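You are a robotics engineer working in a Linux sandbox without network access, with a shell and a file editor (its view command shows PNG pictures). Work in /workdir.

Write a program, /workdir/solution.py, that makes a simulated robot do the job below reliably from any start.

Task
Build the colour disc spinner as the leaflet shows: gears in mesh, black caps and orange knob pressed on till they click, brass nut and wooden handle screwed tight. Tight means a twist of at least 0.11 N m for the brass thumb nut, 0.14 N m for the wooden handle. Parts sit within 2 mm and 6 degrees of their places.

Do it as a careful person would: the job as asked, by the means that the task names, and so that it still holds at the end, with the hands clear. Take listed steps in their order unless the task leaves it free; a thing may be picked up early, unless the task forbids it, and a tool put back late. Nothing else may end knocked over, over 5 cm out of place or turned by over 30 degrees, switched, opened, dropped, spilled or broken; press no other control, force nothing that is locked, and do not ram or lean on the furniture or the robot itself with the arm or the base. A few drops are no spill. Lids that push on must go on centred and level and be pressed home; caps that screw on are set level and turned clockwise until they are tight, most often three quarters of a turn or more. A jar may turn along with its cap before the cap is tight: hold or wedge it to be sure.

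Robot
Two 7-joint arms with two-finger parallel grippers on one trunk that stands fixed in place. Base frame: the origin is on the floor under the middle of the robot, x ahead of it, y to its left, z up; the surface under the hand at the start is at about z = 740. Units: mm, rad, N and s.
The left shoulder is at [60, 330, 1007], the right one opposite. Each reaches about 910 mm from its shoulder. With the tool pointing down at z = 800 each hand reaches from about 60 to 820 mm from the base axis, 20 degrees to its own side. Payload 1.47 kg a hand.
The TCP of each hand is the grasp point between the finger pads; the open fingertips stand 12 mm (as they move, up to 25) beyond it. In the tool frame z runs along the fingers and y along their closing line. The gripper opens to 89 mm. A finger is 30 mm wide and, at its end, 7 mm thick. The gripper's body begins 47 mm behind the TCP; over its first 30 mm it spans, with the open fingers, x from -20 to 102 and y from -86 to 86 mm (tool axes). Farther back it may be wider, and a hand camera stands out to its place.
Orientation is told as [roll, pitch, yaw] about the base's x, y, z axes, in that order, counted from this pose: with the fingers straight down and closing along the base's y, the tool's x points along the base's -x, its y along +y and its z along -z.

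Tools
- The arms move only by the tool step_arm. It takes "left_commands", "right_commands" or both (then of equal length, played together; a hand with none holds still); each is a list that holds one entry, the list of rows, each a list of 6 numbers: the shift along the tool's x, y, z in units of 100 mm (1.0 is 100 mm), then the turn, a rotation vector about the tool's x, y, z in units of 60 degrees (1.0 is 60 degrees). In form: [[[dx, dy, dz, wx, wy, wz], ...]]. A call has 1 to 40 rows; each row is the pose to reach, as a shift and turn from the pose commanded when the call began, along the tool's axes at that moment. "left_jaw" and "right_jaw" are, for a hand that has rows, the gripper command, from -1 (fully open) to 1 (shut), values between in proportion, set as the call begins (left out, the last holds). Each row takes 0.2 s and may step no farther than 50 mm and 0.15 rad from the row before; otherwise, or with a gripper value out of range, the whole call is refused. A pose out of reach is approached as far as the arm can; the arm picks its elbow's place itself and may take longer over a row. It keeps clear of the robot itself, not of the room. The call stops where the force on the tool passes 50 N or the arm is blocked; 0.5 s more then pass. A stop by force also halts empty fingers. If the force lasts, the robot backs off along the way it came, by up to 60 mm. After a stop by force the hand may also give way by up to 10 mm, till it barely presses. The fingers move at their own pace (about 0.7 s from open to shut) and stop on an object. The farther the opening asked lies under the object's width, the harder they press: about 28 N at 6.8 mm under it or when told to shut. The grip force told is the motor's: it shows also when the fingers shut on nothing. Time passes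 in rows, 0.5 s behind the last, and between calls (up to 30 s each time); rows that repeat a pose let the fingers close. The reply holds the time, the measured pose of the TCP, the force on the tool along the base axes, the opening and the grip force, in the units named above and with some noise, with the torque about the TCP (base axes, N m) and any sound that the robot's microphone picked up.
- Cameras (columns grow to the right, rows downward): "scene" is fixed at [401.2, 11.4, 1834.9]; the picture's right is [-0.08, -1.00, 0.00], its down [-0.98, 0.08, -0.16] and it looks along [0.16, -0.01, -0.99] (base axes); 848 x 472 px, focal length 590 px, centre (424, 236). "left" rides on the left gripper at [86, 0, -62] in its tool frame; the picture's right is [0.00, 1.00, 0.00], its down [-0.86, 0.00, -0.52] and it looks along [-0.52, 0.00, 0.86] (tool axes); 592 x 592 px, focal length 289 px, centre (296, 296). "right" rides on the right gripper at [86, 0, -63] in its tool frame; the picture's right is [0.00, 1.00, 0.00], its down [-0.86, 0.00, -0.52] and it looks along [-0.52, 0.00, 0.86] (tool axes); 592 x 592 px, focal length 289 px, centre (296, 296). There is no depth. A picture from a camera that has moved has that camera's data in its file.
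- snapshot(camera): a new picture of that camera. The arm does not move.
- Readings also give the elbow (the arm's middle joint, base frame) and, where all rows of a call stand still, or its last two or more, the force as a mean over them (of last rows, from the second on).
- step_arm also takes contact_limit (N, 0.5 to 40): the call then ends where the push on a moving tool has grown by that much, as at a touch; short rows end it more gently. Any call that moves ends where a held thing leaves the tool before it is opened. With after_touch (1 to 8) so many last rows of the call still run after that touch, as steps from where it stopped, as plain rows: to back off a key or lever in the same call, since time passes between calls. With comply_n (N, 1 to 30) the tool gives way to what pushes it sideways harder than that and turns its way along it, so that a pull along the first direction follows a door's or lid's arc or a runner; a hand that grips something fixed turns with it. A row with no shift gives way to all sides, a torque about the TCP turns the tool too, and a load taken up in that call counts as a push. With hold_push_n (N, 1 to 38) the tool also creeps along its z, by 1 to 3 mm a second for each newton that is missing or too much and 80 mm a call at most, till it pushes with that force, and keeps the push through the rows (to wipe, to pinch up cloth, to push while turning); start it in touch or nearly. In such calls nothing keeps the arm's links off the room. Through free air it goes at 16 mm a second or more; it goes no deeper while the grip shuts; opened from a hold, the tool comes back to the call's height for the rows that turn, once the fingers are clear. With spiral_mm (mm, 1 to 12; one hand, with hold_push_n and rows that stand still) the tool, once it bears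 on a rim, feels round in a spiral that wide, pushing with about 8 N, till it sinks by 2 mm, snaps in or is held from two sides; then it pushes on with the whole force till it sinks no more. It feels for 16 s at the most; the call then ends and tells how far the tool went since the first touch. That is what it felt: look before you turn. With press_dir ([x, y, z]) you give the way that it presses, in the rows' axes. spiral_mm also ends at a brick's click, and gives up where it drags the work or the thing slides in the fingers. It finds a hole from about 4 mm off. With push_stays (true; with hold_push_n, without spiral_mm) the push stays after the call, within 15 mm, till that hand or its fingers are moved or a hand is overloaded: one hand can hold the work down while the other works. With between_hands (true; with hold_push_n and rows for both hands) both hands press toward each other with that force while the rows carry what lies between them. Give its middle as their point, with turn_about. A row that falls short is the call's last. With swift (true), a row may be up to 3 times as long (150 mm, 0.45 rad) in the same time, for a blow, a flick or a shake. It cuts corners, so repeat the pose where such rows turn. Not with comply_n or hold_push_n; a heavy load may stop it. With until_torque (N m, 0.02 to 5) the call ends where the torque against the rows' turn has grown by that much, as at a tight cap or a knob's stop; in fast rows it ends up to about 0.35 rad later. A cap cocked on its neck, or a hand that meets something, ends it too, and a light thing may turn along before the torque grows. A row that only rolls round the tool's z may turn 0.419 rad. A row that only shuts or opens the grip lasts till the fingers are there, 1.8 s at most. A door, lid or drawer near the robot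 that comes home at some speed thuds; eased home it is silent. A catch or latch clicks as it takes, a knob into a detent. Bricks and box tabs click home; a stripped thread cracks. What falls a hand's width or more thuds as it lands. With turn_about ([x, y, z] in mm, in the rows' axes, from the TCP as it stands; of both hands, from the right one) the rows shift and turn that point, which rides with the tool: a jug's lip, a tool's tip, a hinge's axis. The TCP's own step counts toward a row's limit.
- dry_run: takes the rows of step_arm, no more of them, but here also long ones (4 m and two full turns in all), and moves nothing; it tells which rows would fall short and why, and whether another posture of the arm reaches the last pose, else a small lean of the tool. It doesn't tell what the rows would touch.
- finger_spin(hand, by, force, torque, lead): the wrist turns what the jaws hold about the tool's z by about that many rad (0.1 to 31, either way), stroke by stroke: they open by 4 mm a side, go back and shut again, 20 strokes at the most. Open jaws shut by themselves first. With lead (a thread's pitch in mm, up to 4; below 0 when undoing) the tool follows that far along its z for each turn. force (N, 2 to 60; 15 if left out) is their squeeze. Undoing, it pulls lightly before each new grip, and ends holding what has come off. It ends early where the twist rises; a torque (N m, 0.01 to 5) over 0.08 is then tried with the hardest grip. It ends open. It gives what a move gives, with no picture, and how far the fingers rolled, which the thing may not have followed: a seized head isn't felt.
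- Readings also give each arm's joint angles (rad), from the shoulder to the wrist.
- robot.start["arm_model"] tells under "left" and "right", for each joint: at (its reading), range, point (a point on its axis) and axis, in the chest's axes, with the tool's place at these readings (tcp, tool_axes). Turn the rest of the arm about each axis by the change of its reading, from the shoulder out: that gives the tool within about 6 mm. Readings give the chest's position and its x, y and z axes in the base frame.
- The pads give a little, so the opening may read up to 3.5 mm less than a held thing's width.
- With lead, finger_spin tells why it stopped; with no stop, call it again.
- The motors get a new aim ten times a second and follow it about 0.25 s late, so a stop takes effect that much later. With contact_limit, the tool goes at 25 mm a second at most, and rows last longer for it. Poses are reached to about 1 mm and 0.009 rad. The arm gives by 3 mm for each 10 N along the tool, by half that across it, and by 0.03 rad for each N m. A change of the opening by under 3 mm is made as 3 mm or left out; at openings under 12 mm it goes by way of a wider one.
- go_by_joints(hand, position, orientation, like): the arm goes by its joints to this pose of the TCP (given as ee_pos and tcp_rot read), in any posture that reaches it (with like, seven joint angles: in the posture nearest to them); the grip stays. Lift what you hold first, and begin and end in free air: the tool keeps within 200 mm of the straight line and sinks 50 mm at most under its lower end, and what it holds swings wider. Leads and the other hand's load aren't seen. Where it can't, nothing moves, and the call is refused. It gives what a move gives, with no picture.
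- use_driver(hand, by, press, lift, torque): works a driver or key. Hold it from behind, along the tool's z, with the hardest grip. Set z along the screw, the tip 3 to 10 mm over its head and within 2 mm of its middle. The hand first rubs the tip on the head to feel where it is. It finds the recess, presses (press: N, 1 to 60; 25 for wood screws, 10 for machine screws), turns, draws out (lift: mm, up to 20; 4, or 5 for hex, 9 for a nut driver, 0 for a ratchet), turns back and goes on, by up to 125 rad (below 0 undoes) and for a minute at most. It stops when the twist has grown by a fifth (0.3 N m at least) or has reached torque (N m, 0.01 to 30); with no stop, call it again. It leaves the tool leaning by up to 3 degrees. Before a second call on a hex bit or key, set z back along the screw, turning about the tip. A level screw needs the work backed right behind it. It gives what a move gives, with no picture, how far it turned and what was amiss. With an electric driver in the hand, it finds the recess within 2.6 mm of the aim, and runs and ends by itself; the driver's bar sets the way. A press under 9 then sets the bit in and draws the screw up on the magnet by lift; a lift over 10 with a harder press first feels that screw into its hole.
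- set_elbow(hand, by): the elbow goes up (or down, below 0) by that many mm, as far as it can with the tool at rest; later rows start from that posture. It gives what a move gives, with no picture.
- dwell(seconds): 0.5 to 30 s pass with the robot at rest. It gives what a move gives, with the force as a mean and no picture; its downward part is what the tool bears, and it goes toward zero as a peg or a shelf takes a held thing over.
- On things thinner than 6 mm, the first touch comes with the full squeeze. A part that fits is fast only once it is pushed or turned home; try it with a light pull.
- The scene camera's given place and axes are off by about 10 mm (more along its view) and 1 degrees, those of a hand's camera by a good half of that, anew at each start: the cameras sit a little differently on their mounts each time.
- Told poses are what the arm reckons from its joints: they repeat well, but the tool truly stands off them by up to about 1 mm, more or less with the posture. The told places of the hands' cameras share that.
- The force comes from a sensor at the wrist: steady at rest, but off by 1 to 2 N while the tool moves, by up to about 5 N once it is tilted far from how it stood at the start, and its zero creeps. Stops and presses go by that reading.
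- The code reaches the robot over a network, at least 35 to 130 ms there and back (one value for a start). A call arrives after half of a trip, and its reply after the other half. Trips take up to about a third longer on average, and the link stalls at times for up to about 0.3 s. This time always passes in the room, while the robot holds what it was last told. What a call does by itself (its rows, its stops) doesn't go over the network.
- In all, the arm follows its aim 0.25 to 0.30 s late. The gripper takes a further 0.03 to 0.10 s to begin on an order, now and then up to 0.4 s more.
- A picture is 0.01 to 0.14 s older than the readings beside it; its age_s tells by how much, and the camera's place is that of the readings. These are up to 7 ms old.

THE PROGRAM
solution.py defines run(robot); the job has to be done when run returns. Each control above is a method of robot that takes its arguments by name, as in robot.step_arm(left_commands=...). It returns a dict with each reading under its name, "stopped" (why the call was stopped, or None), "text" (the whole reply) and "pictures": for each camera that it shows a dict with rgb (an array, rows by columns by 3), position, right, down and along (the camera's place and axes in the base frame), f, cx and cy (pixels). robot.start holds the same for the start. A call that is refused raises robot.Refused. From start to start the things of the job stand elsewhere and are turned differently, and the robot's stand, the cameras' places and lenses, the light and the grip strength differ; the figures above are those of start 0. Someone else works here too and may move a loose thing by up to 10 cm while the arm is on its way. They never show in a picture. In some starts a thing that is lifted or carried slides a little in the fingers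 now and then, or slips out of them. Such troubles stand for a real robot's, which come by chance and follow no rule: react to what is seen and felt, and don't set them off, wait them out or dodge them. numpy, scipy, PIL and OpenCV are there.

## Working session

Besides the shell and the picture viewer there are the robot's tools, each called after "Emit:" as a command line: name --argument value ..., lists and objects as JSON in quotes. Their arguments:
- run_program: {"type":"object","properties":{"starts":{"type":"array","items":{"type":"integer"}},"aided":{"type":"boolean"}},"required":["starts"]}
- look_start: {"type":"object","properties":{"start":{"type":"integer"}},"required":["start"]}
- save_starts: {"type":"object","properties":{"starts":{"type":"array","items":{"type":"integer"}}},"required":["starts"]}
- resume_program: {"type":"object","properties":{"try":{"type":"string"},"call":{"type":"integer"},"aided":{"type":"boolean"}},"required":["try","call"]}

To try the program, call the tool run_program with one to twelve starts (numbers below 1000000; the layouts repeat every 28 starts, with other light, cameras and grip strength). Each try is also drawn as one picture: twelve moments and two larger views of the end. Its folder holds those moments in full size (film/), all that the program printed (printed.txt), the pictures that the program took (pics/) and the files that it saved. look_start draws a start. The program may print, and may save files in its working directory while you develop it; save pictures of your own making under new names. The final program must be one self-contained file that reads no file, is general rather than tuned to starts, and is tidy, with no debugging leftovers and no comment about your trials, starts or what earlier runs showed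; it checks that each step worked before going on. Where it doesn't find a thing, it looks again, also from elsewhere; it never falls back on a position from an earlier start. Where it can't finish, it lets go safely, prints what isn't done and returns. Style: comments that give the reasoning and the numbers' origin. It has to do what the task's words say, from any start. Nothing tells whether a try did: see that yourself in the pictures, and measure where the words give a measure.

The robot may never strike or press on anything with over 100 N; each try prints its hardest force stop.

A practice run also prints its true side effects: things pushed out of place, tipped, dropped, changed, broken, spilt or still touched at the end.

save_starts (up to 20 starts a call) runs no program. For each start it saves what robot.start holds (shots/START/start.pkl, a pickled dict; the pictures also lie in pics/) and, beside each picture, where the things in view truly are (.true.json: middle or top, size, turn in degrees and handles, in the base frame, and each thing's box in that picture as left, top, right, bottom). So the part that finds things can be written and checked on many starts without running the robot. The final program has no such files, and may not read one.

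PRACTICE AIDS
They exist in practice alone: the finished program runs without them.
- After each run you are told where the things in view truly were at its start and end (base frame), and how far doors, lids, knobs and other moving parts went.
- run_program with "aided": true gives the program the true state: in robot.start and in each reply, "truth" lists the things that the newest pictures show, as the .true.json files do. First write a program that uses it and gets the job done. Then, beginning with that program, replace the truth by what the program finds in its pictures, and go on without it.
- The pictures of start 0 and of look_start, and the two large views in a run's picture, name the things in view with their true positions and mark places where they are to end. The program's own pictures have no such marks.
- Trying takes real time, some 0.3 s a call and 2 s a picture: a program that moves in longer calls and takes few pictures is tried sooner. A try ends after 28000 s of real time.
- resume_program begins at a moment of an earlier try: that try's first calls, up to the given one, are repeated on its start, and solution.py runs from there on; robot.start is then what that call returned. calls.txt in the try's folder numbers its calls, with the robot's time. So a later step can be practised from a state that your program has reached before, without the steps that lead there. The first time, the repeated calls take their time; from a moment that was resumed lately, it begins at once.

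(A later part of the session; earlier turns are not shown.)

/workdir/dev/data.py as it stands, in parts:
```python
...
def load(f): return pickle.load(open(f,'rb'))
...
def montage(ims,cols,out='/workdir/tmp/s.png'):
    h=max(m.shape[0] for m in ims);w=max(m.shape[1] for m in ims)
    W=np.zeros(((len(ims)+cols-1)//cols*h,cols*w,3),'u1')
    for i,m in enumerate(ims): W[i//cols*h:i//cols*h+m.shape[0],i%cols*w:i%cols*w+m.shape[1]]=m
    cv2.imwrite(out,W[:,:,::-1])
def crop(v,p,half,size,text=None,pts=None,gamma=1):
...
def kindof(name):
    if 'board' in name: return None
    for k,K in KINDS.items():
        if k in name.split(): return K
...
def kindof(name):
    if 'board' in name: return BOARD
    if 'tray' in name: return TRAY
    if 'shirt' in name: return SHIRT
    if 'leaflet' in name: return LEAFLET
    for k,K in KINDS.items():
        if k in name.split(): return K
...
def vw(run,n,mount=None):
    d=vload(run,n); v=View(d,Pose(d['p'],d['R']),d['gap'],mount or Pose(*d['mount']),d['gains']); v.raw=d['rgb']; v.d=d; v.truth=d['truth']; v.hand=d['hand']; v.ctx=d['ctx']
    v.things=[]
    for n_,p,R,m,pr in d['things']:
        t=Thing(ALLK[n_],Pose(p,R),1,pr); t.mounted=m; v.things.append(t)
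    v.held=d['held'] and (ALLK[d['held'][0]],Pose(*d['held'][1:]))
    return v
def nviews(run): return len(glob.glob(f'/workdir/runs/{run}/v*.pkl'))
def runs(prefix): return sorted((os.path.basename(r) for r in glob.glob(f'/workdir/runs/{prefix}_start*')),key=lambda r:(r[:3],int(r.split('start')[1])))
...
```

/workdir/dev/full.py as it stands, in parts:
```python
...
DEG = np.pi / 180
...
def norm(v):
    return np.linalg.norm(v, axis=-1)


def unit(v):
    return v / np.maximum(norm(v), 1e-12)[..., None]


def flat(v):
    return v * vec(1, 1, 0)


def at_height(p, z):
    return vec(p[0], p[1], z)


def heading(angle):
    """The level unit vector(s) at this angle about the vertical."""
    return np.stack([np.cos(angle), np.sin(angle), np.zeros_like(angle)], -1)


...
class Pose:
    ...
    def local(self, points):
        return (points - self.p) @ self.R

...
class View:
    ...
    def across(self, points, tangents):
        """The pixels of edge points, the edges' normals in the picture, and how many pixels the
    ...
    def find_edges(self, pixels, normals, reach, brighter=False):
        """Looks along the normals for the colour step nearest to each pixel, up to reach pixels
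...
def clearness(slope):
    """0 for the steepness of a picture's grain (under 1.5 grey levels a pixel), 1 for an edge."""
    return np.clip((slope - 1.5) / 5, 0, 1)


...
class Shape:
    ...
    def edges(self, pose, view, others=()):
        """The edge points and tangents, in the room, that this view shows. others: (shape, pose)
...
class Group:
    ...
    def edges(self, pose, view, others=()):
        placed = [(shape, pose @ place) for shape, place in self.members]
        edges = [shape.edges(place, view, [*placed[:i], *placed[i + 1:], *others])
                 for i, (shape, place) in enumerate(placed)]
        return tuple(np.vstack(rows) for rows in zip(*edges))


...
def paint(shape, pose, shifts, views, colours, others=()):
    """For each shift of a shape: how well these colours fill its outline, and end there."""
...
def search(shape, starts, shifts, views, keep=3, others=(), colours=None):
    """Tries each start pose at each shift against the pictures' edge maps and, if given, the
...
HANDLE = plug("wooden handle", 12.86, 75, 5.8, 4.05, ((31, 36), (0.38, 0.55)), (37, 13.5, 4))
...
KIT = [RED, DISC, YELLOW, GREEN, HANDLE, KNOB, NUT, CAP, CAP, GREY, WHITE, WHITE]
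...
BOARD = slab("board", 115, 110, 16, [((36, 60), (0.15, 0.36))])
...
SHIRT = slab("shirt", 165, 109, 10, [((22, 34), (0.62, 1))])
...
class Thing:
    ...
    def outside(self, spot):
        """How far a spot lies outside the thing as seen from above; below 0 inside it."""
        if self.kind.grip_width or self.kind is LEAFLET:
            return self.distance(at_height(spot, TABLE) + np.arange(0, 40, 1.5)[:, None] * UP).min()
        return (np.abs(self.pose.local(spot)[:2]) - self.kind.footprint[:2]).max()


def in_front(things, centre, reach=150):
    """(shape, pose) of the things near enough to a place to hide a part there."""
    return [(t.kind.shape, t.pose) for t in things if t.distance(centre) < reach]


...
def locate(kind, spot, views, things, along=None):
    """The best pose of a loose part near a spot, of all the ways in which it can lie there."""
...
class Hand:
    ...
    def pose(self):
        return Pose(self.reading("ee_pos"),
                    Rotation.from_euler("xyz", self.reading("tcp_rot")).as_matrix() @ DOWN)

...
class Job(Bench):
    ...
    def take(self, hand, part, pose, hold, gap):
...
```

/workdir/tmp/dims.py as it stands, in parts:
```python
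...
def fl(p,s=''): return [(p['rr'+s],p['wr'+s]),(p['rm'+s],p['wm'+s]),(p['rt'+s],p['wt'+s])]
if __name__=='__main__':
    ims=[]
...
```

```bash
cd /workdir && cat src/20_camera.py | sed -n 1,175p; W=190 dev/lg 021_start6 | grep -n -i "inspect\|!!" | head -60
```

```text
# ---------------------------------------------------------------------------------------------
# The gripper's shape and the hand cameras
# ---------------------------------------------------------------------------------------------

WIDE = 88.8                      # the full opening
DOWN = np.diag([-1.0, 1.0, -1.0])  # tool axes at roll = pitch = yaw = 0
LOOK = 31.05 * DEG               # the camera's line of sight leans this far toward the fingers
MOUNT = Pose([86, 0, -62.5], np.array([[0, -np.cos(LOOK), -np.sin(LOOK)], [1, 0, 0],
                                       [0, -np.sin(LOOK), np.cos(LOOK)]]))


def pad_end(gap):
    """How far the pads reach beyond the TCP. Each finger swings on 55 mm links, which gives the
    stated 12 mm (open) to 25 mm (nearly shut); the metal stands 0.8 mm beyond the pad."""
    return -30.67 + np.sqrt(55 ** 2 - (gap / 2 - 8.8) ** 2)


class Box:
    def __init__(self, low, high):
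        self.low, self.high = np.minimum(low, high), np.maximum(low, high)

    def hides(self, eye, points):
        ray = points - eye + 1e-9
        a, b = (self.low - eye) / ray, (self.high - eye) / ray
        return np.maximum(np.minimum(a, b).max(-1), 0) < np.minimum(np.maximum(a, b).min(-1), 1)

    def distance(self, points):
        """Distance to the box, below 0 inside it."""
        d = np.maximum(self.low - points, points - self.high)
        return norm(np.maximum(d, 0)) + np.minimum(d.max(-1), 0)


class Drum:
    """An upright cylinder of radius r from z0 to z1, with its axis at (x, 0)."""

    def __init__(self, r, z0, z1, x=0.0):
        self.r, self.z0, self.z1, self.x = r, z0, z1, x

    def hides(self, eye, points, skin=0.15):
        ray, e = points - eye + 1e-9, eye[:2] - (self.x, 0)
        a, b = (ray[:, :2] ** 2).sum(1), ray[:, :2] @ e
        root = np.sqrt(np.maximum(b * b - a * (e @ e - (self.r - skin) ** 2), 0))
        s, t = (self.z0 + skin - eye[2]) / ray[:, 2], (self.z1 - skin - eye[2]) / ray[:, 2]
        enter = np.maximum(np.maximum((-b - root) / a, np.minimum(s, t)), 0)
        return enter < np.minimum(np.minimum((-b + root) / a, np.maximum(s, t)), 1)

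    def distance(self, points):
        d = np.stack([np.hypot(points[..., 0] - self.x, points[..., 1]) - self.r,
                      np.maximum(self.z0 - points[..., 2], points[..., 2] - self.z1)], -1)
        return norm(np.maximum(d, 0)) + np.minimum(d.max(-1), 0)


def gripper_boxes(gap):
    """The gripper in its own frame, as measured in the other hand's pictures. One stack of
    boxes: the finger, the rib on its back, its joint and its links for each side, then the body."""
    end, y = pad_end(gap) + 0.8, gap / 2
    side = np.array([[(-16, y, end), (16, y + 7.5, end - 36)],
                     [(-9, y + 7, end - 7), (9, y + 14, end - 36)],
                     [(-18, y, end - 36), (18, y + 26, end - 56)],
                     [(-18, min(y, 10), end - 50), (18, min(y + 50, 86), -47)]])
    corners = np.r_[side, side * (1, -1, 1), [[(-38, -50, -47), (38, 50, -160)]]]
    return Box(corners[:, 0], corners[:, 1])


class View:
    """One picture of a hand's camera, with the tool's pose and opening when it was taken."""

    def __init__(self, picture, tool, gap, mount, gains=1.0):
        self.rgb = cv2.GaussianBlur(np.asarray(picture["rgb"], np.float32), (0, 0), 0.7)
        burnt = np.clip((self.rgb.min(2, keepdims=True) - 225) / 25, 0, 1)  # white has no cast
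        self.rgb *= gains + (1 - gains) * burnt
        self.f, self.centre = picture["f"], vec(picture["cx"], picture["cy"]) - 0.5
        self.tool, self.gap, self.camera = tool, gap, tool @ mount
        self.gripper, self.last_tint = gripper_boxes(gap), (None, None)

    def project(self, points):
        c = self.camera.local(points)
        return c[..., :2] / np.maximum(c[..., 2:], 1.0) * self.f + self.centre

    def rays(self, pixels):
        d = (np.asarray(pixels, float) - self.centre) / self.f
        return np.concatenate([d, np.ones_like(d[..., :1])], -1) @ self.camera.R.T

    def ground(self, pixels, z):
        """Where the pixels' rays meet the level plane at height z."""
        ray = self.rays(pixels)
        return self.camera.p + ray * ((z - self.camera.p[2]) / np.minimum(ray[..., 2:], -1e-3))

    def sample(self, pixels, image=None):
        image = self.rgb if image is None else image
        spots = np.asarray(pixels, np.float32).reshape(-1, 2)
        count = len(spots)
        spots = np.resize(spots, (count // 512 + 1, 512, 2))    # remap wants them as a picture
        out = cv2.remap(image, spots, None, cv2.INTER_LINEAR, borderMode=cv2.BORDER_REPLICATE)
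        return out.reshape((-1,) + image.shape[2:])[:count].reshape(pixels.shape[:-1]
                                                                    + image.shape[2:])

    def sees(self, points, margin=0.8):
        """Which points are in the picture and not behind the gripper."""
        ok = (np.abs(self.project(points) - self.centre) < self.centre - 4).all(-1)
        eye, local = self.tool.local(self.camera.p), self.tool.local(points)
        boxes = Box(self.gripper.low - margin, self.gripper.high + margin)
        return ok & ~boxes.hides(eye, local[:, None]).any(1)

    def across(self, points, tangents):
        """The pixels of edge points, the edges' normals in the picture, and how many pixels the
        points go along these normals per mm of shift in the room."""
        pixels = self.project(points)
        along = self.project(points + 0.01 * tangents) - pixels
        normals = unit(along[:, ::-1] * (1, -1))
        c = self.camera.local(points)
        slope = np.c_[normals, -(normals * c[:, :2]).sum(1) / c[:, 2]] * self.f / c[:, 2:]
        return pixels, normals, slope @ self.camera.R.T

    def find_edges(self, pixels, normals, reach, brighter=False):
        """Looks along the normals for the colour step nearest to each pixel, up to reach pixels
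        off. Gives its offset and its steepness (grey levels a pixel; 0 where there is none).
        With brighter, only steps from dark to bright count."""
        s = np.arange(-np.ceil(reach) - 1.5, np.ceil(reach) + 1.6, 0.5)
        line = self.sample(pixels[:, None] + normals[:, None] * s[:, None])
        step, s = line[:, 2:] - line[:, :-2], s[1:-1]
        slope = np.maximum(step.mean(-1), 0) if brighter else norm(step) / np.sqrt(3)
        middle = slope[:, 2:-2]
        peak = (middle >= slope[:, 1:-3]) & (middle >= slope[:, 3:-1])
        worth = peak * np.sqrt(middle) * np.exp(-0.5 * (s[2:-2] / reach) ** 2)
        rows, k = np.arange(len(pixels)), worth.argmax(1) + 2
        top = slope[rows, k]
        around = np.maximum(slope[rows[:, None], k[:, None] + np.arange(-2, 3)]
                            - 0.6 * top[:, None], 1e-6)
        offset = s[k] + around @ np.arange(-1, 1.1, 0.5) / around.sum(1)
        return offset, top * (worth.max(1) > 0)

    @cached_property
    def open_pixels(self):
        """1 for the pixels that show the room, 0 for those that show the gripper."""
        size = len(self.rgb)
        pixels = np.stack(np.meshgrid(*[np.arange(1.5, size, 4)] * 2), -1).reshape(-1, 2)
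        seen = self.sees(self.camera.p + 300 * self.rays(pixels), 1.5).reshape(size // 4, -1)
        return cv2.resize(seen.astype(np.float32), (size, size))

    @cached_property
    def edge_maps(self):
        return np.int8(np.rint(100 * edge_maps(self.rgb)))          # in per cent, to save memory

    def indices(self, points, shifts):
        """The numbers of the pixels that show these points, one row for each shift of them."""
        c, s = np.float32(self.camera.local(points)).T, np.float32(shifts @ self.camera.R).T
        scale, size = np.float32(self.f) / np.maximum(c[2] + s[2, :, None], 1), len(self.rgb)
        u, v = (np.clip((c[i] + s[i, :, None]) * scale + np.float32(self.centre[i] + 0.5),
                        0, size - 1).astype(np.int32) for i in (0, 1))
        return v * size + u

    def edge_support(self, points, tangents, shifts):
        """For each shift of these edge points, the sum of the edge maps under them."""
        normals = self.across(points, tangents)[1]
        channel = np.rint(np.arctan2(normals[:, 1], normals[:, 0]) * 8 / np.pi).astype(int) % 8
        return self.edge_maps.take(self.indices(points, shifts) * 8 + channel).sum(1) / 100

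    def tint(self, colours):
        if self.last_tint[0] is not colours:
            self.last_tint = colours, likeness(self.rgb, colours)
        return self.last_tint[1]


def clearness(slope):
    """0 for the steepness of a picture's grain (under 1.5 grey levels a pixel), 1 for an edge."""
    return np.clip((slope - 1.5) / 5, 0, 1)


def edge_maps(image):
    """For each pixel and each of 8 directions: whether an edge with that normal runs within
    about 1.5 pixels. Clutter, which has edges of all directions, counts for little."""
    gx, gy = (cv2.Sobel(image, cv2.CV_32F, *d, scale=1 / 8).reshape(*image.shape[:2], -1)
8:[ 101.9 #56] inspect wooden handle [ 548.35 -500.95  752.89] tilt 90 az 116 yaw 25.9 s=0.55
9:[ 113.5 #61]   -> inspect wooden handle [ 550.78 -500.86  753.44] tilt 92 az 116 yaw 27.1 s=0.46| true d=[0.78 0.14 0.44] tilt 90 yaw -154.0 foot 735.0 cpu 2.5
12:[ 140.5 #72] inspect wooden handle [ 371.15 -259.84  753.55] tilt 90 az -80 yaw 2.3 s=0.46
13:[ 149.4 #77]   -> inspect wooden handle [ 369.05 -260.66  753.5 ] tilt 91 az -80 yaw 10.1 s=0.38| true d=[1.05 0.34 0.5 ] tilt 90 yaw 10.0 foot 736.0 cpu 0.5
16:[ 172.5 #88] inspect wooden handle [ 370.32 -260.42  777.11] tilt 0 az 52 yaw -80.1 s=0.38
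17:[ 181.0 #92]   !! inspect it isn't at [ 370. -260.  777.]
20:[ 217.5 #122] inspect wooden handle [ 644.9  -521.08  753.01] tilt 90 az 2 yaw -110.4 s=0.27
21:[ 256.1 #127]   !! inspect it isn't at [ 645. -521.  753.]
24:[ 300.1 #159] inspect wooden handle [ 269.99 -178.89  752.86] tilt 90 az 90 yaw -0.5 s=0.35
25:[ 340.8 #164]   !! inspect it isn't at [ 270. -179.  753.]
28:[ 383.5 #195] inspect wooden handle [271.4  -34.32 752.9 ] tilt 90 az 90 yaw 0.1 s=0.28
29:[ 424.8 #200]   -> inspect wooden handle [263.71 -41.96 768.41] tilt 114 az 94 yaw 4.2 s=0.31 propped| true d=[-105.29  218.04   -8.59] tilt 0 yaw 163.0 foot 740.0 cpu 2.2
31:[ 437.3 #203]   !! take it doesn't look as expected from over the grasp
32:[ 438.8 #204] inspect wooden handle [263.71 -41.96 768.41] tilt 114 az 94 yaw 4.2 s=0.31 propped
33:[ 448.9 #209]   -> inspect wooden handle [260.09 -30.41 752.8 ] tilt 90 az 90 yaw 0.2 s=0.34| true d=[-108.91  229.59  -24.2 ] tilt 0 yaw 163.0 foot 740.0 cpu 2.0
35:[ 460.5 #212]   !! take it doesn't look as expected from over the grasp
36:[ 462.2 #213] inspect wooden handle [260.09 -30.41 752.8 ] tilt 90 az 90 yaw 0.2 s=0.34
37:[ 471.7 #218]   -> inspect wooden handle [260.19 -27.09 752.84] tilt 90 az -90 yaw 0.1 s=0.36| true d=[-108.81  232.91  -24.16] tilt 0 yaw 163.0 foot 740.0 cpu 2.2
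39:[ 484.5 #224]   !! take the fingers shut to 0 mm instead of 26 mm
40:[ 486.7 #225] inspect wooden handle [260.19 -27.09 752.84] tilt 90 az -90 yaw 0.1 s=0.36
41:[ 496.2 #230]   -> inspect wooden handle [260.16 -12.53 752.86] tilt 90 az 90 yaw 0.1 s=0.35| true d=[-108.84  247.47  -24.14] tilt 0 yaw 163.0 foot 740.0 cpu 2.1
43:[ 501.8 #232]   !! take it doesn't look as expected from over the grasp
44:[ 503.5 #233] inspect wooden handle [260.16 -12.53 752.86] tilt 90 az 90 yaw 0.1 s=0.35
45:[ 512.9 #238]   -> inspect wooden handle [260.01 -27.21 752.86] tilt 90 az -90 yaw -0.0 s=0.35| true d=[-108.99  232.79  -24.14] tilt 0 yaw 163.0 foot 740.0 cpu 2.0
47:[ 536.7 #245]   !! take the fingers shut to 0 mm instead of 75 mm
48:[ 538.9 #246] inspect wooden handle [260.01 -27.21 752.86] tilt 90 az -90 yaw -0.0 s=0.35
49:[ 557.9 #252]   -> inspect wooden handle [260.12 -21.34 752.85] tilt 90 az -90 yaw 0.1 s=0.36| true d=[-108.88  238.66  -24.15] tilt 0 yaw 163.0 foot 740.0 cpu 2.3
51:[ 573.6 #258]   !! take the fingers shut to 0 mm instead of 75 mm
52:[ 575.8 #259] inspect wooden handle [260.12 -21.34 752.85] tilt 90 az -90 yaw 0.1 s=0.36
53:[ 587.8 #264]   -> inspect wooden handle [260.1  -12.8  752.85] tilt 90 az 90 yaw 0.1 s=0.34| true d=[-108.9   247.2   -24.15] tilt 0 yaw 163.0 foot 740.0 cpu 2.2
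55:[ 605.2 #267]   !! take it doesn't look as expected from over the grasp
56:[ 606.9 #268] inspect wooden handle [260.1  -12.8  752.85] tilt 90 az 90 yaw 0.1 s=0.34
57:[ 626.0 #274]   -> inspect wooden handle [260.1   -9.07 752.85] tilt 90 az -90 yaw 0.0 s=0.35| true d=[-108.9   250.93  -24.15] tilt 0 yaw 163.0 foot 740.0 cpu 2.2
59:[ 636.8 #276]   !! take it doesn't look as expected from over the grasp
60:[ 638.5 #277] inspect wooden handle [260.1   -9.07 752.85] tilt 90 az -90 yaw 0.0 s=0.35
61:[ 650.6 #282]   -> inspect wooden handle [259.9  -15.88 752.86] tilt 90 az 90 yaw -0.0 s=0.35| true d=[-109.1   244.12  -24.14] tilt 0 yaw 163.0 foot 740.0 cpu 2.1
63:[ 669.1 #285]   !! take it doesn't look as expected from over the grasp
64:[ 670.8 #286]   !! attempt wooden handle on the stud could not be done
```

```bash
cd /workdir && sed -n 175,275p src/20_camera.py; cat > tmp/a.py <<'EOF'
from data import *
ims=[]
for run in runs('019')+runs('020')+runs('021'):
    out=[]
    for i in range(min(nviews(run),40)):
        d=load(f'/workdir/runs/{run}/v{i:03d}.pkl')
        if d['ctx']!='inspect': continue
        h=[t for t in d['things'] if 'handle' in t[0]]
        if h and not h[0][3] and h[0][2][2,2]>0.9:
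            v=vw(run,i); t=[t for t in v.things if t.kind is HANDLE][0]
            out.append(crop(v,t.middle,110,150,run[2:]+f' {i}'))
    ims+=out[:2]
montage(ims,8)
EOF
dev/py tmp/a.py
```

```text
    gx, gy = (cv2.Sobel(image, cv2.CV_32F, *d, scale=1 / 8).reshape(*image.shape[:2], -1)
              for d in ((1, 0), (0, 1)))
    a, b = (gx * gx - gy * gy).mean(2), 2 * (gx * gy).mean(2)
    power, square = np.hypot(a, b) + 1e-6, np.ones((3, 3), np.uint8)
    ridge = clearness(np.sqrt(power)) * (power > 0.6 * cv2.dilate(power, square))
    maps = np.empty((*ridge.shape, 8), np.float32)
    for k, (cos, sin, _) in enumerate(np.float32(heading(np.arange(8) * np.pi / 4))):
        aligned = ridge * np.maximum((a * cos + b * sin) / power, 0) ** 2
        maps[..., k] = cv2.GaussianBlur(cv2.dilate(aligned, square), (0, 0), 0.8)
    maps -= 0.7 * maps.mean(-1, keepdims=True)
    return maps


def likeness(rgb, colours):
    """1 for pixels within one of these colour ranges, falling to 0 beyond them. A range is one of
    hue (degrees) and saturation or, with None for the hue, one of greys, by their brightness
    relative to the picture's median."""
    hue, saturation, value = cv2.split(cv2.cvtColor(np.float32(rgb), cv2.COLOR_RGB2HSV))

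    def within(x, bounds, fade):
        return np.clip(1 - np.maximum(bounds[0] - x, x - bounds[1]) / fade, 0, 1)

    return np.float32(np.max([
        within(wrap(hue - np.mean(hues), 360) + np.mean(hues), hues, 6) * within(saturation, span, 0.2)
        if hues else within(saturation, (0, 0.1), 0.35) * within(value / np.median(value), span, 0.3)
        for hues, span in colours], 0))


def white_balance(pictures):
    """Gains that undo a camera's colour cast: they give the table top, which fills most of these
    pictures, the ratio of red, green and blue that it has on average over many cameras."""
    rgb = np.float32(np.vstack([p["rgb"][::4, ::4] for p in pictures]))
    wood = rgb[(likeness(rgb, [((20, 32), (0.35, 0.55))]) > 0.5) & (rgb.max(2) < 250)]
    return np.float32(vec(1.35, 1, 0.72) / np.median(wood / wood[:, 1:2], 0))


def finger_edges(gap):
    """Straight edges of the dark fingers that stand against the room in the hand's own picture,
    in the tool frame: points, tangents and the directions away from the finger."""
    end, y = pad_end(gap), gap / 2
    lines = [((-14.92, y, end - 30), (-14.92, y, end - 7), (-1, -1, 0), 24),    # pad, far side
             ((-8, y, end - 0.05), (8, y, end - 0.05), (0, -1, 1), 16),         # pad, end
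             ((14, y + 3, end + 0.51), (14, y + 5.3, end + 0.51), (1, 0, 1), 6),   # metal, end
             ((16, y + 6.61, end - 13), (16, y + 6.61, end - 6), (1, 1, 0), 10)]   # metal, outside
    if gap < 50:                 # the camera then looks at the finger's outer face instead
        lines.pop()
    rows = [np.r_[np.add(a, np.subtract(b, a) * t), unit(np.subtract(b, a)), out]
            for a, b, out, count in lines for t in np.linspace(0, 1, count)]
    both = np.r_[rows, rows * np.tile([1, -1, 1], 3)]
    return both[:, :3], both[:, 3:6], both[:, 6:]


def calibrate(series):
    """Finds where a hand's camera really sits from its pictures of its own fingers. The told
    mount can be off by over 10 mm. Errors that remain vanish at the fingertips, where it counts.
    series: lists of (picture, tool, opening), each of one opening; its pictures are averaged to
    even out the room."""
    views = []
    for shots in series:
        same = [(p, g) for p, _, g in shots]
        picture = dict(same[0][0], rgb=np.mean([p["rgb"] for p, _ in same], 0))
        views.append(View(picture, Pose([0, 0, 0]), np.mean([g for _, g in same]), MOUNT))

    def outward(view):
        points, tangents, out = finger_edges(view.gap)
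        pixels, normals, slope = view.across(points, tangents)
        sign = np.sign((slope * out).sum(1))[:, None]
        return points, pixels, normals * sign, slope * sign

    best = np.zeros(3)
    for span, step in ((24, 1.5), (1.5, 0.5)):        # coarse to fine over the camera's place
        shifts = best + grid([span] * 3, step)
        score = np.zeros(len(shifts))
        for view in views:
            points, _, normals, _ = outward(view)
            grey = cv2.GaussianBlur(np.log(view.rgb.mean(2) + 20), (0, 0), step)
            for point, normal in zip(points[::3], normals[::3] * step * 1.3):
                pixels = view.project(point - shifts)
                rise = view.sample(pixels + normal, grey) - view.sample(pixels - normal, grey)
                score += np.minimum(rise, 0.5)
        best = shifts[np.argmax(score)]
    # Unknowns: shift, turn, and how far blur makes the bright side creep over an edge (pixels).
    mount, x = MOUNT.shifted(best), np.zeros(7)
    stiffness = np.diag(1 / vec(10, 10, 10, 0.006, 0.006, 0.006, 0.2) ** 2)
    for reach in (3, 2, 2, 1.5, 1.5):
        H, g = stiffness.copy(), -stiffness @ x
        for view in views:
            view.camera = mount
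            points, pixels, normals, slope = outward(view)
            offset, strength = view.find_edges(pixels, normals, reach, brighter=True)
            offset -= x[6]
            J = np.c_[-slope, -np.cross(points - mount.p, slope), np.ones(len(points))]
            w = (strength > 3) / (0.4 ** 2 + (offset / reach * 1.5) ** 2)
            H, g = H + J.T @ (J * w[:, None]), g + J.T @ (w * offset)
        d = np.linalg.solve(H, g)
        mount, x = mount.shifted(d[:3]).turned(d[3:6]), x + d
    return mount
```

View /workdir/tmp/s.png

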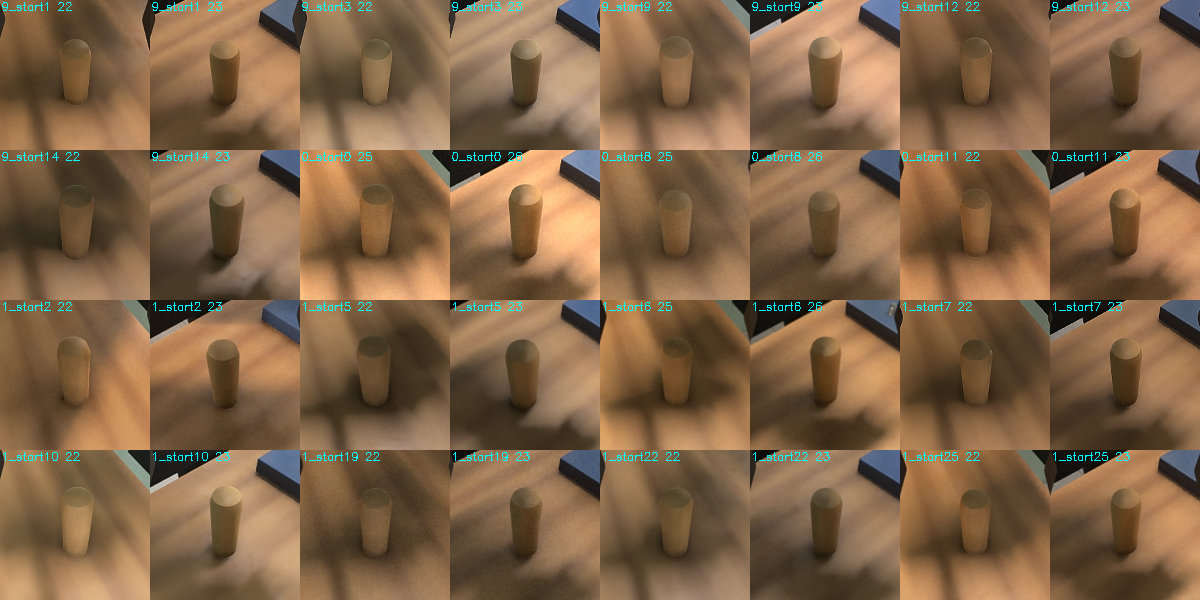

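```bash
cd /workdir && cat > tmp/h.py <<'EOF'
from data import *
import full as F
# features of locate() results: true handles and phantoms, close up
def feats(kind,pose,views,others):
    Q,S,N=[],[],[]
    for v in views:
        P,T=kind.shape.edges(pose,v,others)
        if len(P)<5: continue
        px,n,sl=v.across(P,T); off,st=v.find_edges(px,n,1.5)
        # allow the per-view shift
        for _ in range(2):
            w=clearness(st)/(1+off**2)**2; d=np.linalg.solve(n.T@(n*w[:,None])+4*np.eye(2),n.T@(w*off)); px=px+d; off,st=v.find_edges(px,n,1.5)
        Q.append(np.c_[clearness(st)*np.exp(-(off/.9)**2), np.clip((st-1)/2.5,0,1)*np.exp(-(off/.9)**2)]); sp=P-pose@kind.middle; S.append(sp); N.append(sl*np.sign((sl*sp).sum(1))[:,None])
    Q,S,N=np.vstack(Q),np.vstack(S),np.vstack(N); out=[]
    for q in Q.T:
        sc=q.sum()/(len(q)+10); H=heading(np.arange(8)*np.pi/4).T
        a=unit(flat(S))@H>.6; b=unit(flat(N))@H>.75
        out+=[sc,((q@a+5*sc)/(a.sum(0)+5)).min(),((q@b+5*sc)/(b.sum(0)+5)).min()]
    return out+[paint(kind.shape,pose,np.zeros((1,3)),views,kind.colours,others)[0]]
def pairs(run):
    ds=[load(f'/workdir/runs/{run}/v{i:03d}.pkl') for i in range(nviews(run))]
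    idx=[i for i,d in enumerate(ds) if d['ctx']=='inspect']; out=[];i=0
    while i+1<len(idx):
        if idx[i+1]==idx[i]+1: out.append((idx[i],idx[i+1])); i+=2
        else: i+=1
    return out
def job(run):
    rows=[]; rng=np.random.default_rng(1)
    for a,b in pairs(run)[:(30 if run=='021_start6' else 8)]:
        V=[vw(run,a),vw(run,b)]
        # the inspected spot: nearest thing to both tools' look points
        ts=[t for t in V[0].things if t.kind in KIT and not t.mounted]
        t=min(ts,key=lambda t:sum(norm(flat(v.tool.local(t.middle))) for v in V)); others=[o for o in V[0].things if o is not t]
        tr=[q for q in V[1].truth if kindof(q['name']) is HANDLE]
        spots=[t.middle] if t.kind is HANDLE else []
        for _ in range(2):
            s=at_height(t.middle+70*heading(rng.uniform(0,7)),753)
            if all(o.outside(s)>15 for o in V[0].things if o.kind not in (BOARD,SHIRT)): spots.append(s)
        for s in spots:
            oth=others if s is spots[0] and t.kind is HANDLE else V[0].things
            r=locate(HANDLE,s,V,oth)
            if r.score==0: continue
            true=bool(tr) and norm(r.middle-tr[0]['centre'])<5
            rows.append((run,a,true,r.pose.tilt/DEG,r.score,*feats(HANDLE,r.pose,V,in_front(oth,s)),*r.middle))
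    return rows
if __name__=='__main__':
    from multiprocessing import Pool
    cv2.setNumThreads(1)
    with Pool(2) as p: R=sum(p.map(job,runs('019')+runs('020')+runs('021')),[])
    pickle.dump(R,open('/workdir/tmp/hfe.pkl','wb'))
EOF
time dev/py tmp/h.py; cat > tmp/a.py <<'EOF'
from data import *
R=load('/workdir/tmp/hfe.pkl')
A=np.array([r[2:] for r in R],float)
for name,m in (('true lying',(A[:,0]==1)&(A[:,1]>45)),('true standing',(A[:,0]==1)&(A[:,1]<45)),('false',A[:,0]==0)):
    print(name,m.sum()); 
    for p in (0,5,50,95,100): print('  ',p,np.percentile(A[m][:,2:10],p,axis=0))
for r in sorted([r for r in R if not r[2]],key=lambda r:-r[4])[:14]: print(r[:2],np.array(r[3:]))
EOF
dev/py tmp/a.py
```

```text
true lying 29
   0 [0.37 0.42 0.26 0.11 0.51 0.37 0.16 0.16]
   5 [0.41 0.54 0.36 0.17 0.6  0.41 0.22 0.34]
   50 [0.52 0.67 0.48 0.32 0.72 0.55 0.41 0.44]
   95 [0.6  0.75 0.59 0.46 0.78 0.63 0.57 0.57]
   100 [0.6  0.75 0.63 0.55 0.79 0.66 0.59 0.6 ]
true standing 20
   0 [0.26 0.47 0.35 0.26 0.53 0.44 0.35 0.1 ]
   5 [0.32 0.47 0.39 0.27 0.56 0.47 0.35 0.15]
   50 [0.38 0.54 0.47 0.37 0.6  0.54 0.47 0.27]
   95 [0.45 0.59 0.54 0.48 0.65 0.61 0.57 0.38]
   100 [0.46 0.59 0.55 0.48 0.65 0.62 0.59 0.43]
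false 299
   0 [ 0.02  0.    0.    0.    0.01  0.    0.   -0.08]
   5 [0.04 0.02 0.   0.   0.06 0.01 0.01 0.03]
   50 [0.11 0.11 0.03 0.03 0.18 0.08 0.07 0.15]
   95 [0.22 0.32 0.13 0.09 0.38 0.23 0.17 0.32]
   100 [0.36 0.55 0.41 0.21 0.6  0.48 0.33 0.56]
('021_start6', 76) [ 90.07   0.36   0.3    0.04   0.03   0.34   0.11   0.06   0.56 260.19 -27.09 752.84]
('021_start6', 85) [ 90.01   0.36   0.3    0.03   0.03   0.34   0.07   0.07   0.56 260.12 -21.34 752.85]
('021_start6', 91) [ 90.02   0.35   0.29   0.03   0.03   0.33   0.08   0.06   0.55 260.1   -9.07 752.85]
('021_start6', 94) [ 90.07   0.35   0.27   0.03   0.03   0.3    0.07   0.05   0.55 259.9  -15.88 752.86]
('021_start6', 82) [ 90.05   0.35   0.29   0.04   0.03   0.33   0.11   0.06   0.54 260.01 -27.21 752.86]
('021_start6', 79) [ 90.06   0.35   0.28   0.03   0.03   0.33   0.08   0.05   0.53 260.16 -12.53 752.86]
('021_start6', 88) [ 90.04   0.34   0.29   0.04   0.03   0.34   0.09   0.08   0.52 260.1  -12.8  752.85]
('021_start6', 73) [ 89.95   0.34   0.28   0.03   0.03   0.32   0.08   0.08   0.52 260.09 -30.41 752.8 ]
('021_start6', 70) [113.56   0.31   0.26   0.03   0.03   0.3    0.08   0.06   0.55 263.71 -41.96 768.41]
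('021_start6', 55) [  90.01    0.27    0.27    0.02    0.03    0.3     0.05    0.07    0.41  261.17 -194.74  752.85]
('021_start6', 82) [109.76   0.25   0.29   0.04   0.05   0.34   0.08   0.11   0.4  260.87  36.26 763.19]
('020_start4', 124) [ 90.3    0.25   0.55   0.41   0.21   0.6    0.48   0.33   0.03 544.57 567.88 752.94]
('021_start6', 40) [  93.31    0.24    0.4     0.31    0.09    0.45    0.36    0.17    0.17  634.35 -525.87  779.25]
('021_start25', 48) [ 90.05   0.23   0.4    0.06   0.08   0.46   0.12   0.16   0.23 570.35 215.31 751.76]
real	3m58.024s
user	7m9.455s
sys	0m1.132s
```

```bash
cd /workdir && cat > tmp/slips.py <<'EOF'
import glob,re,sys
for f in sorted(glob.glob('/workdir/runs/0[12]*_start*/log.txt')):
    if f.split('/')[3][:3]<sys.argv[1]: continue
    L=open(f).read().split('\n'); last=None; step=''
    for i,l in enumerate(L):
        if 'attempt ====' in l: step=l.split('= ')[1]
        if re.search(r'\] take(_base)? ',l): last=l
        if ('left the tool' in l and ' step ' in l) or ('!!' in l and ('slipped out' in l or 'has slid' in l) and '!! attempt' not in l):
            m=re.search(r'\[\s*(-?[\d.]+)\s+(-?[\d.]+)\s+(-?[\d.]+)\s*\]',l[14:])
            g=re.search(r'cost (\S+)',last or '')
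            print(f.split('/')[3],step[:28].ljust(28),l[:14],'take',last[:14],last[14:].split('off')[0][:40],g and g.group(1),'|',m.group(0) if m else l[14:70])
EOF
python tmp/slips.py 012
```

```text
016_start14 base                         [ 132.4 #86]   take [  90.0 #78] t ake_base  None | [462.   98.5 834.8]
016_start3 short white spacer on the mi [ 389.9 #159]  take [ 375.1 #152]  take left [528.13 418.6  782.89]  3.5 | [347.5 119.2 857.1]
017_start12 wooden handle on the stud    [ 400.6 #196]  take [ 389.1 #190]  take right [ 369.98 -259.31  809.45]  -0.9 | [ 369.1 -259.6  854.9]
017_start12 wooden handle on the stud    [ 400.6 #196]  take [ 389.1 #190]  take right [ 369.98 -259.31  809.45]  -0.9 |   !! take it slipped out of the fingers
017_start12 short white spacer on the lo [ 770.1 #338]  take [ 757.8 #331]  take left [610.54 364.16 783.  ]  3.5 | [484.1 225.5 886.8]
017_start3 wooden handle on the stud    [ 209.9 #99]   take [ 170.5 #77] t ake right [ 371.04 -260.82  809.7 ]  -0.9 |  !! aim_at it has slid off the wrist's axis
019_start0 green pinion on the long axl [ 651.8 #296]  take [ 635.7 #288]  take left [648.9  213.   804.17]  -0.2 |   !! aim_at it has slid in the fingers
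019_start12 orange knob on the crank pin [ 768.9 #346]  take [ 748.4 #337]  take right [ 370.36 -261.36  768.58]  0.5 |   !! aim_at it has slid in the fingers
019_start14 tall grey spacer on the firs [ 291.7 #112]  take [ 277.2 #105]  take left [732.98 428.11 783.88]  1.0 | [459.3  91.4 856.4]
019_start14 red crank gear on the first  [ 588.7 #256]  take [ 570.8 #248]  take left [590.33 493.86 790.68]  2.2 |   !! aim_at it has slid in the fingers
019_start14 orange knob on the crank pin [ 768.3 #347]  take [ 743.7 #338]  take right [ 369.64 -262.47  768.64]  0.5 |   !! aim_at it has slid in the fingers
019_start3 tall grey spacer on the firs [ 300.9 #112]  take [ 284.4 #104]  take left [614.2  452.33 783.81]  1.0 |   !! aim_at it has slid in the fingers
020_start0 short white spacer on the mi [ 459.8 #175]  take [ 447.4 #168]  take left [370.27 259.53 766.95]  3.5 | [357.6 221.2 857. ]
020_start0 orange knob on the crank pin [1077.2 #462]  take [1057.1 #453]  take right [ 330.14 -258.68  769.57]  12.8 | [ 368.3 -276.8  797.6]
020_start0 brass nut on the long axle   [1278.9 #558]  take [1265.7 #551]  take right [ 646.82 -417.35  783.54]  2.3 | [ 646.8 -417.   835.7]
020_start8 short white spacer on the lo [ 592.0 #235]  take [ 577.6 #228]  take left [564.65 323.04 783.09]  3.5 | [411.8 144.6 879.8]
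021_start10 wooden handle on the stud    [ 186.5 #90]   take [ 164.5 #80] t ake right [ 369.04 -259.67  809.63]  -0.9 |  !! aim_at it has slid in the fingers
021_start19 short white spacer on the mi [ 444.7 #183]  take [ 427.1 #175]  take left [512.57 300.46 768.77]  22.0 | [441.  280.5 858. ]
021_start19 brass nut on the long axle   [1030.4 #472]  take [1015.5 #464]  take right [ 635.16 -447.1   782.96]  2.3 |   !! aim_at it has slid in the fingers
021_start2 yellow double gear on the mi [ 424.2 #181]  take [ 410.3 #174]  take left [370.3  258.98 787.05]  2.8 | [363.1 206.4 903. ]
021_start2 rainbow disc on the long axl [1069.7 #518]  take [1055.8 #510]  take right [ 720.56 -275.95  785.24]  2.9 |   !! aim_at it has slid in the fingers
021_start2 rainbow disc on the long axl [1076.2 #521]  take [1055.8 #510]  take right [ 720.56 -275.95  785.24]  2.9 | [ 371.1 -260.7  797.3]
021_start2 rainbow disc on the long axl [1076.2 #521]  take [1055.8 #510]  take right [ 720.56 -275.95  785.24]  2.9 |   !! stage it slipped out of the fingers
021_start22 short white spacer on the lo [ 442.1 #189]  take [ 419.3 #181]  take left [760.55 181.63 767.19]  19.3 | [395.2 264.7 856.9]
021_start22 short white spacer on the lo [ 509.3 #232]  take [ 496.1 #224]  take left [379.66 416.62 767.11]  3.5 |   !! aim_at it has slid in the fingers
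021_start22 short white spacer on the lo [ 512.0 #233]  take [ 496.1 #224]  take left [379.66 416.62 767.11]  3.5 | [367.9 229.5 865.1]
021_start4 tall grey spacer on the firs [ 439.6 #182]  take [ 390.8 #159]  take left [669.19 180.39 784.01]  1.0 |   !! aim_at it has slid in the fingers
021_start4 short white spacer on the lo [ 744.0 #325]  take [ 722.0 #316]  take left [375.08 270.89 770.1 ]  16.4 | [374.6 272.9 808.3]
021_start7 wooden handle on the stud    [ 184.5 #90]   take [ 169.4 #83] t ake right [ 369.77 -260.24  809.57]  -0.9 | [ 370.2 -258.3  899.8]
021_start7 rainbow disc on the long axl [1294.8 #588]  take [1284.4 #582]  take right [ 763.62 -225.46  785.61]  2.9 | [ 763.8 -225.5  827.9]
```

```bash
cd /workdir && grep "#1\(6[7-9]\|7[0-9]\|8[0-2]\)\]" runs/021_start4/log.txt | cut -c1-250 | sed 's/ q \[.*E \[[^]]*\]//'; echo; grep -n "catches" runs/021_start25/log.txt | head -2; grep -B16 -m1 "catches" runs/021_start25/log.txt | cut -c1-250 | sed 's/ q \[.*E \[[^]]*\]//'
```

```text
[ 412.1 #167]       step l 18  [362.3 -29.3 854.8] [  0.    0.  131.9] gap 19.9 F [0.3 0.3 0.4]  
[ 412.1 #168]       view 48 aim_at
[ 412.1 #168]       basefit [369.03  -0.7  739.7 ] 89.70 s=0.65
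[ 412.1 #168]   -> aim_at grip [ 0.32 -0.   28.12] [-0.01  0.  ] 180.0 pin [368.85 -35.7  812.2 ] base yaw 89.70| true d=[-0.48  0.46 -0.32] tilt 0 yaw 117.0 foot 827.0 cpu 0.2
[ 413.1 #169]       step l 1  [368.1 -35.  854.9] [  0.   -0.1 131.9] gap 19.9 F [0.2 0.5 0.2]  
[ 414.1 #170]       step l 2  [368.5 -35.1 842.5] [  0.   -0.1 131.8] gap 19.9 F [-0.1  0.2  0.4]  
[ 414.1 #170] slide_on to 762.0
[ 418.4 #171]       step l 22 {'contact_limit': 3} [368.8 -35.3 801.3] [  0.    0.  131.8] gap 18.9 F [0. 0. 1.] TOUCH 
[ 421.8 #172]       step l 14 {'hold_push_n': 4} [368.7 -35.8 801.3] [  0.   -0.1 132.4] gap 18.9 F [-1.   1.5  5. ]  
[ 422.9 #173]       step l 6 {'contact_limit': 3} [368.6 -35.7 801.3] [  0.    0.  132.4] gap 18.9 F [0.2 0.3 1. ] TOUCH 
[ 426.3 #174]       step l 14 {'hold_push_n': 4} [368.7 -35.5 801.3] [  0.    0.1 131.9] gap 18.9 F [ 0.8 -0.2  2.6]  
[ 427.2 #175]       step l 6 {'contact_limit': 3} [368.3 -35.3 801.3] [  0.    0.  131.8] gap 18.9 F [ 0.2 -0.2  1. ] TOUCH 
[ 430.6 #176]       step l 14 {'hold_push_n': 4} [368.9 -35.5 801.2] [  0.    0.  131.9] gap 18.9 F [-0.7  0.4  3.3]  
[ 431.6 #177]       step l 6 {'contact_limit': 3} [368.8 -35.3 801.3] [  0.   -0.1 131.9] gap 18.9 F [-0.2  0.   0.9] TOUCH 
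[ 435.0 #178]       step l 14 {'hold_push_n': 4} [368.9 -35.5 801.3] [  0.   -0.1 132.4] gap 18.9 F [-0.6 -0.1  0.6]  
[ 435.9 #179]       step l 6 {'contact_limit': 3} [368.9 -35.5 801.3] [  0.   -0.1 132.4] gap 18.9 F [-0.3  0.2  0.9] TOUCH 
[ 435.9 #179]   !! slide_on it catches 11 mm over its place
[ 437.7 #180]       step l 6  [368.3 -35.2 884.2] [  0.   -0.1 132.4] gap 18.9 F [0.1 0.1 0.1]  
[ 437.7 #180] aim_at yaw 156 grip [ 0.32 -0.   28.12] [-0.01  0.  ] 180.0 pin [368.85 -35.7  812.2 ]
[ 439.6 #181]       step l 6  [359.4 -31.9 854.1] [ -0.1   0.2 155.8] gap 18.9 F [0.  0.  0.3]  
[ 439.6 #182]       view 49 aim_at
[ 439.6 #182]   !! aim_at it has slid in the fingers

174:[ 302.9 #118]   !! slide_on it catches 39 mm over its place
[ 281.0 #106]       step l 14  [359.7 -27.3 854.9] [  0.1   0.1 131.7] gap 19.2 F [-0.1  0.6 -0.5]  
[ 281.0 #107]       view 30 aim_at
[ 281.0 #107]       basefit [367.77  -1.01 739.77] 89.16 s=0.61
[ 281.0 #107]   -> aim_at grip [-1.88 -0.04 29.95] [-0.71  0.24] -180.0 pin [367.26 -36.01 812.27] base yaw 89.16| true d=[-1.63  1.14 -2.05] tilt 0 yaw -83.0 foot 827.0 cpu 0.2
[ 282.0 #108]       step l 1  [369.6 -37.  854.7] [  0.2  -0.6 132.3] gap 19.2 F [-0.1  0.3 -0.3]  
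[ 283.0 #109]       step l 2  [368.5 -37.9 844.6] [  0.2  -0.6 132.3] gap 19.2 F [-0.5  0.3 -0.2]  
[ 283.0 #109] slide_on to 762.0
[ 285.2 #110]       step l 22 {'contact_limit': 3} [369.1 -37.5 831.1] [  0.2  -0.6 132.3] gap 19.2 F [-0.2  0.6  0. ] TOUCH 
[ 288.6 #111]       step l 14 {'hold_push_n': 4} [369.3 -38.  831.1] [  0.2  -0.6 131.7] gap 19.2 F [-1.3  2.1  4.1]  
[ 289.6 #112]       step l 17 {'contact_limit': 3} [369.1 -37.8 831.1] [  0.2  -0.6 131.7] gap 19.2 F [ 0.   0.6 -0.1] TOUCH 
[ 293.0 #113]       step l 14 {'hold_push_n': 4} [368.8 -38.3 831.1] [  0.4  -1.1 132.2] gap 19.2 F [-0.6 -0.2  3.1]  
[ 294.1 #114]       step l 17 {'contact_limit': 3} [368.7 -38.  831.1] [  0.4  -1.3 132.3] gap 19.2 F [0.  0.3 0.3] TOUCH 
[ 297.5 #115]       step l 14 {'hold_push_n': 4} [368.7 -38.4 831.1] [  0.2  -0.4 131.7] gap 19.2 F [-0.9  0.4  3.1]  
[ 298.4 #116]       step l 17 {'contact_limit': 3} [368.7 -37.5 831. ] [  0.2  -0.6 131.8] gap 19.2 F [-0.1  0.7 -0.2] TOUCH 
[ 301.9 #117]       step l 14 {'hold_push_n': 4} [369.2 -37.8 831. ] [  0.2  -0.5 131.8] gap 19.2 F [0.2 0.1 1.9]  
[ 302.9 #118]       step l 17 {'contact_limit': 3} [368.8 -37.3 831. ] [  0.2  -0.7 131.8] gap 19.2 F [-0.1  0.7  0.9] TOUCH 
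[ 302.9 #118]   !! slide_on it catches 39 mm over its place
```

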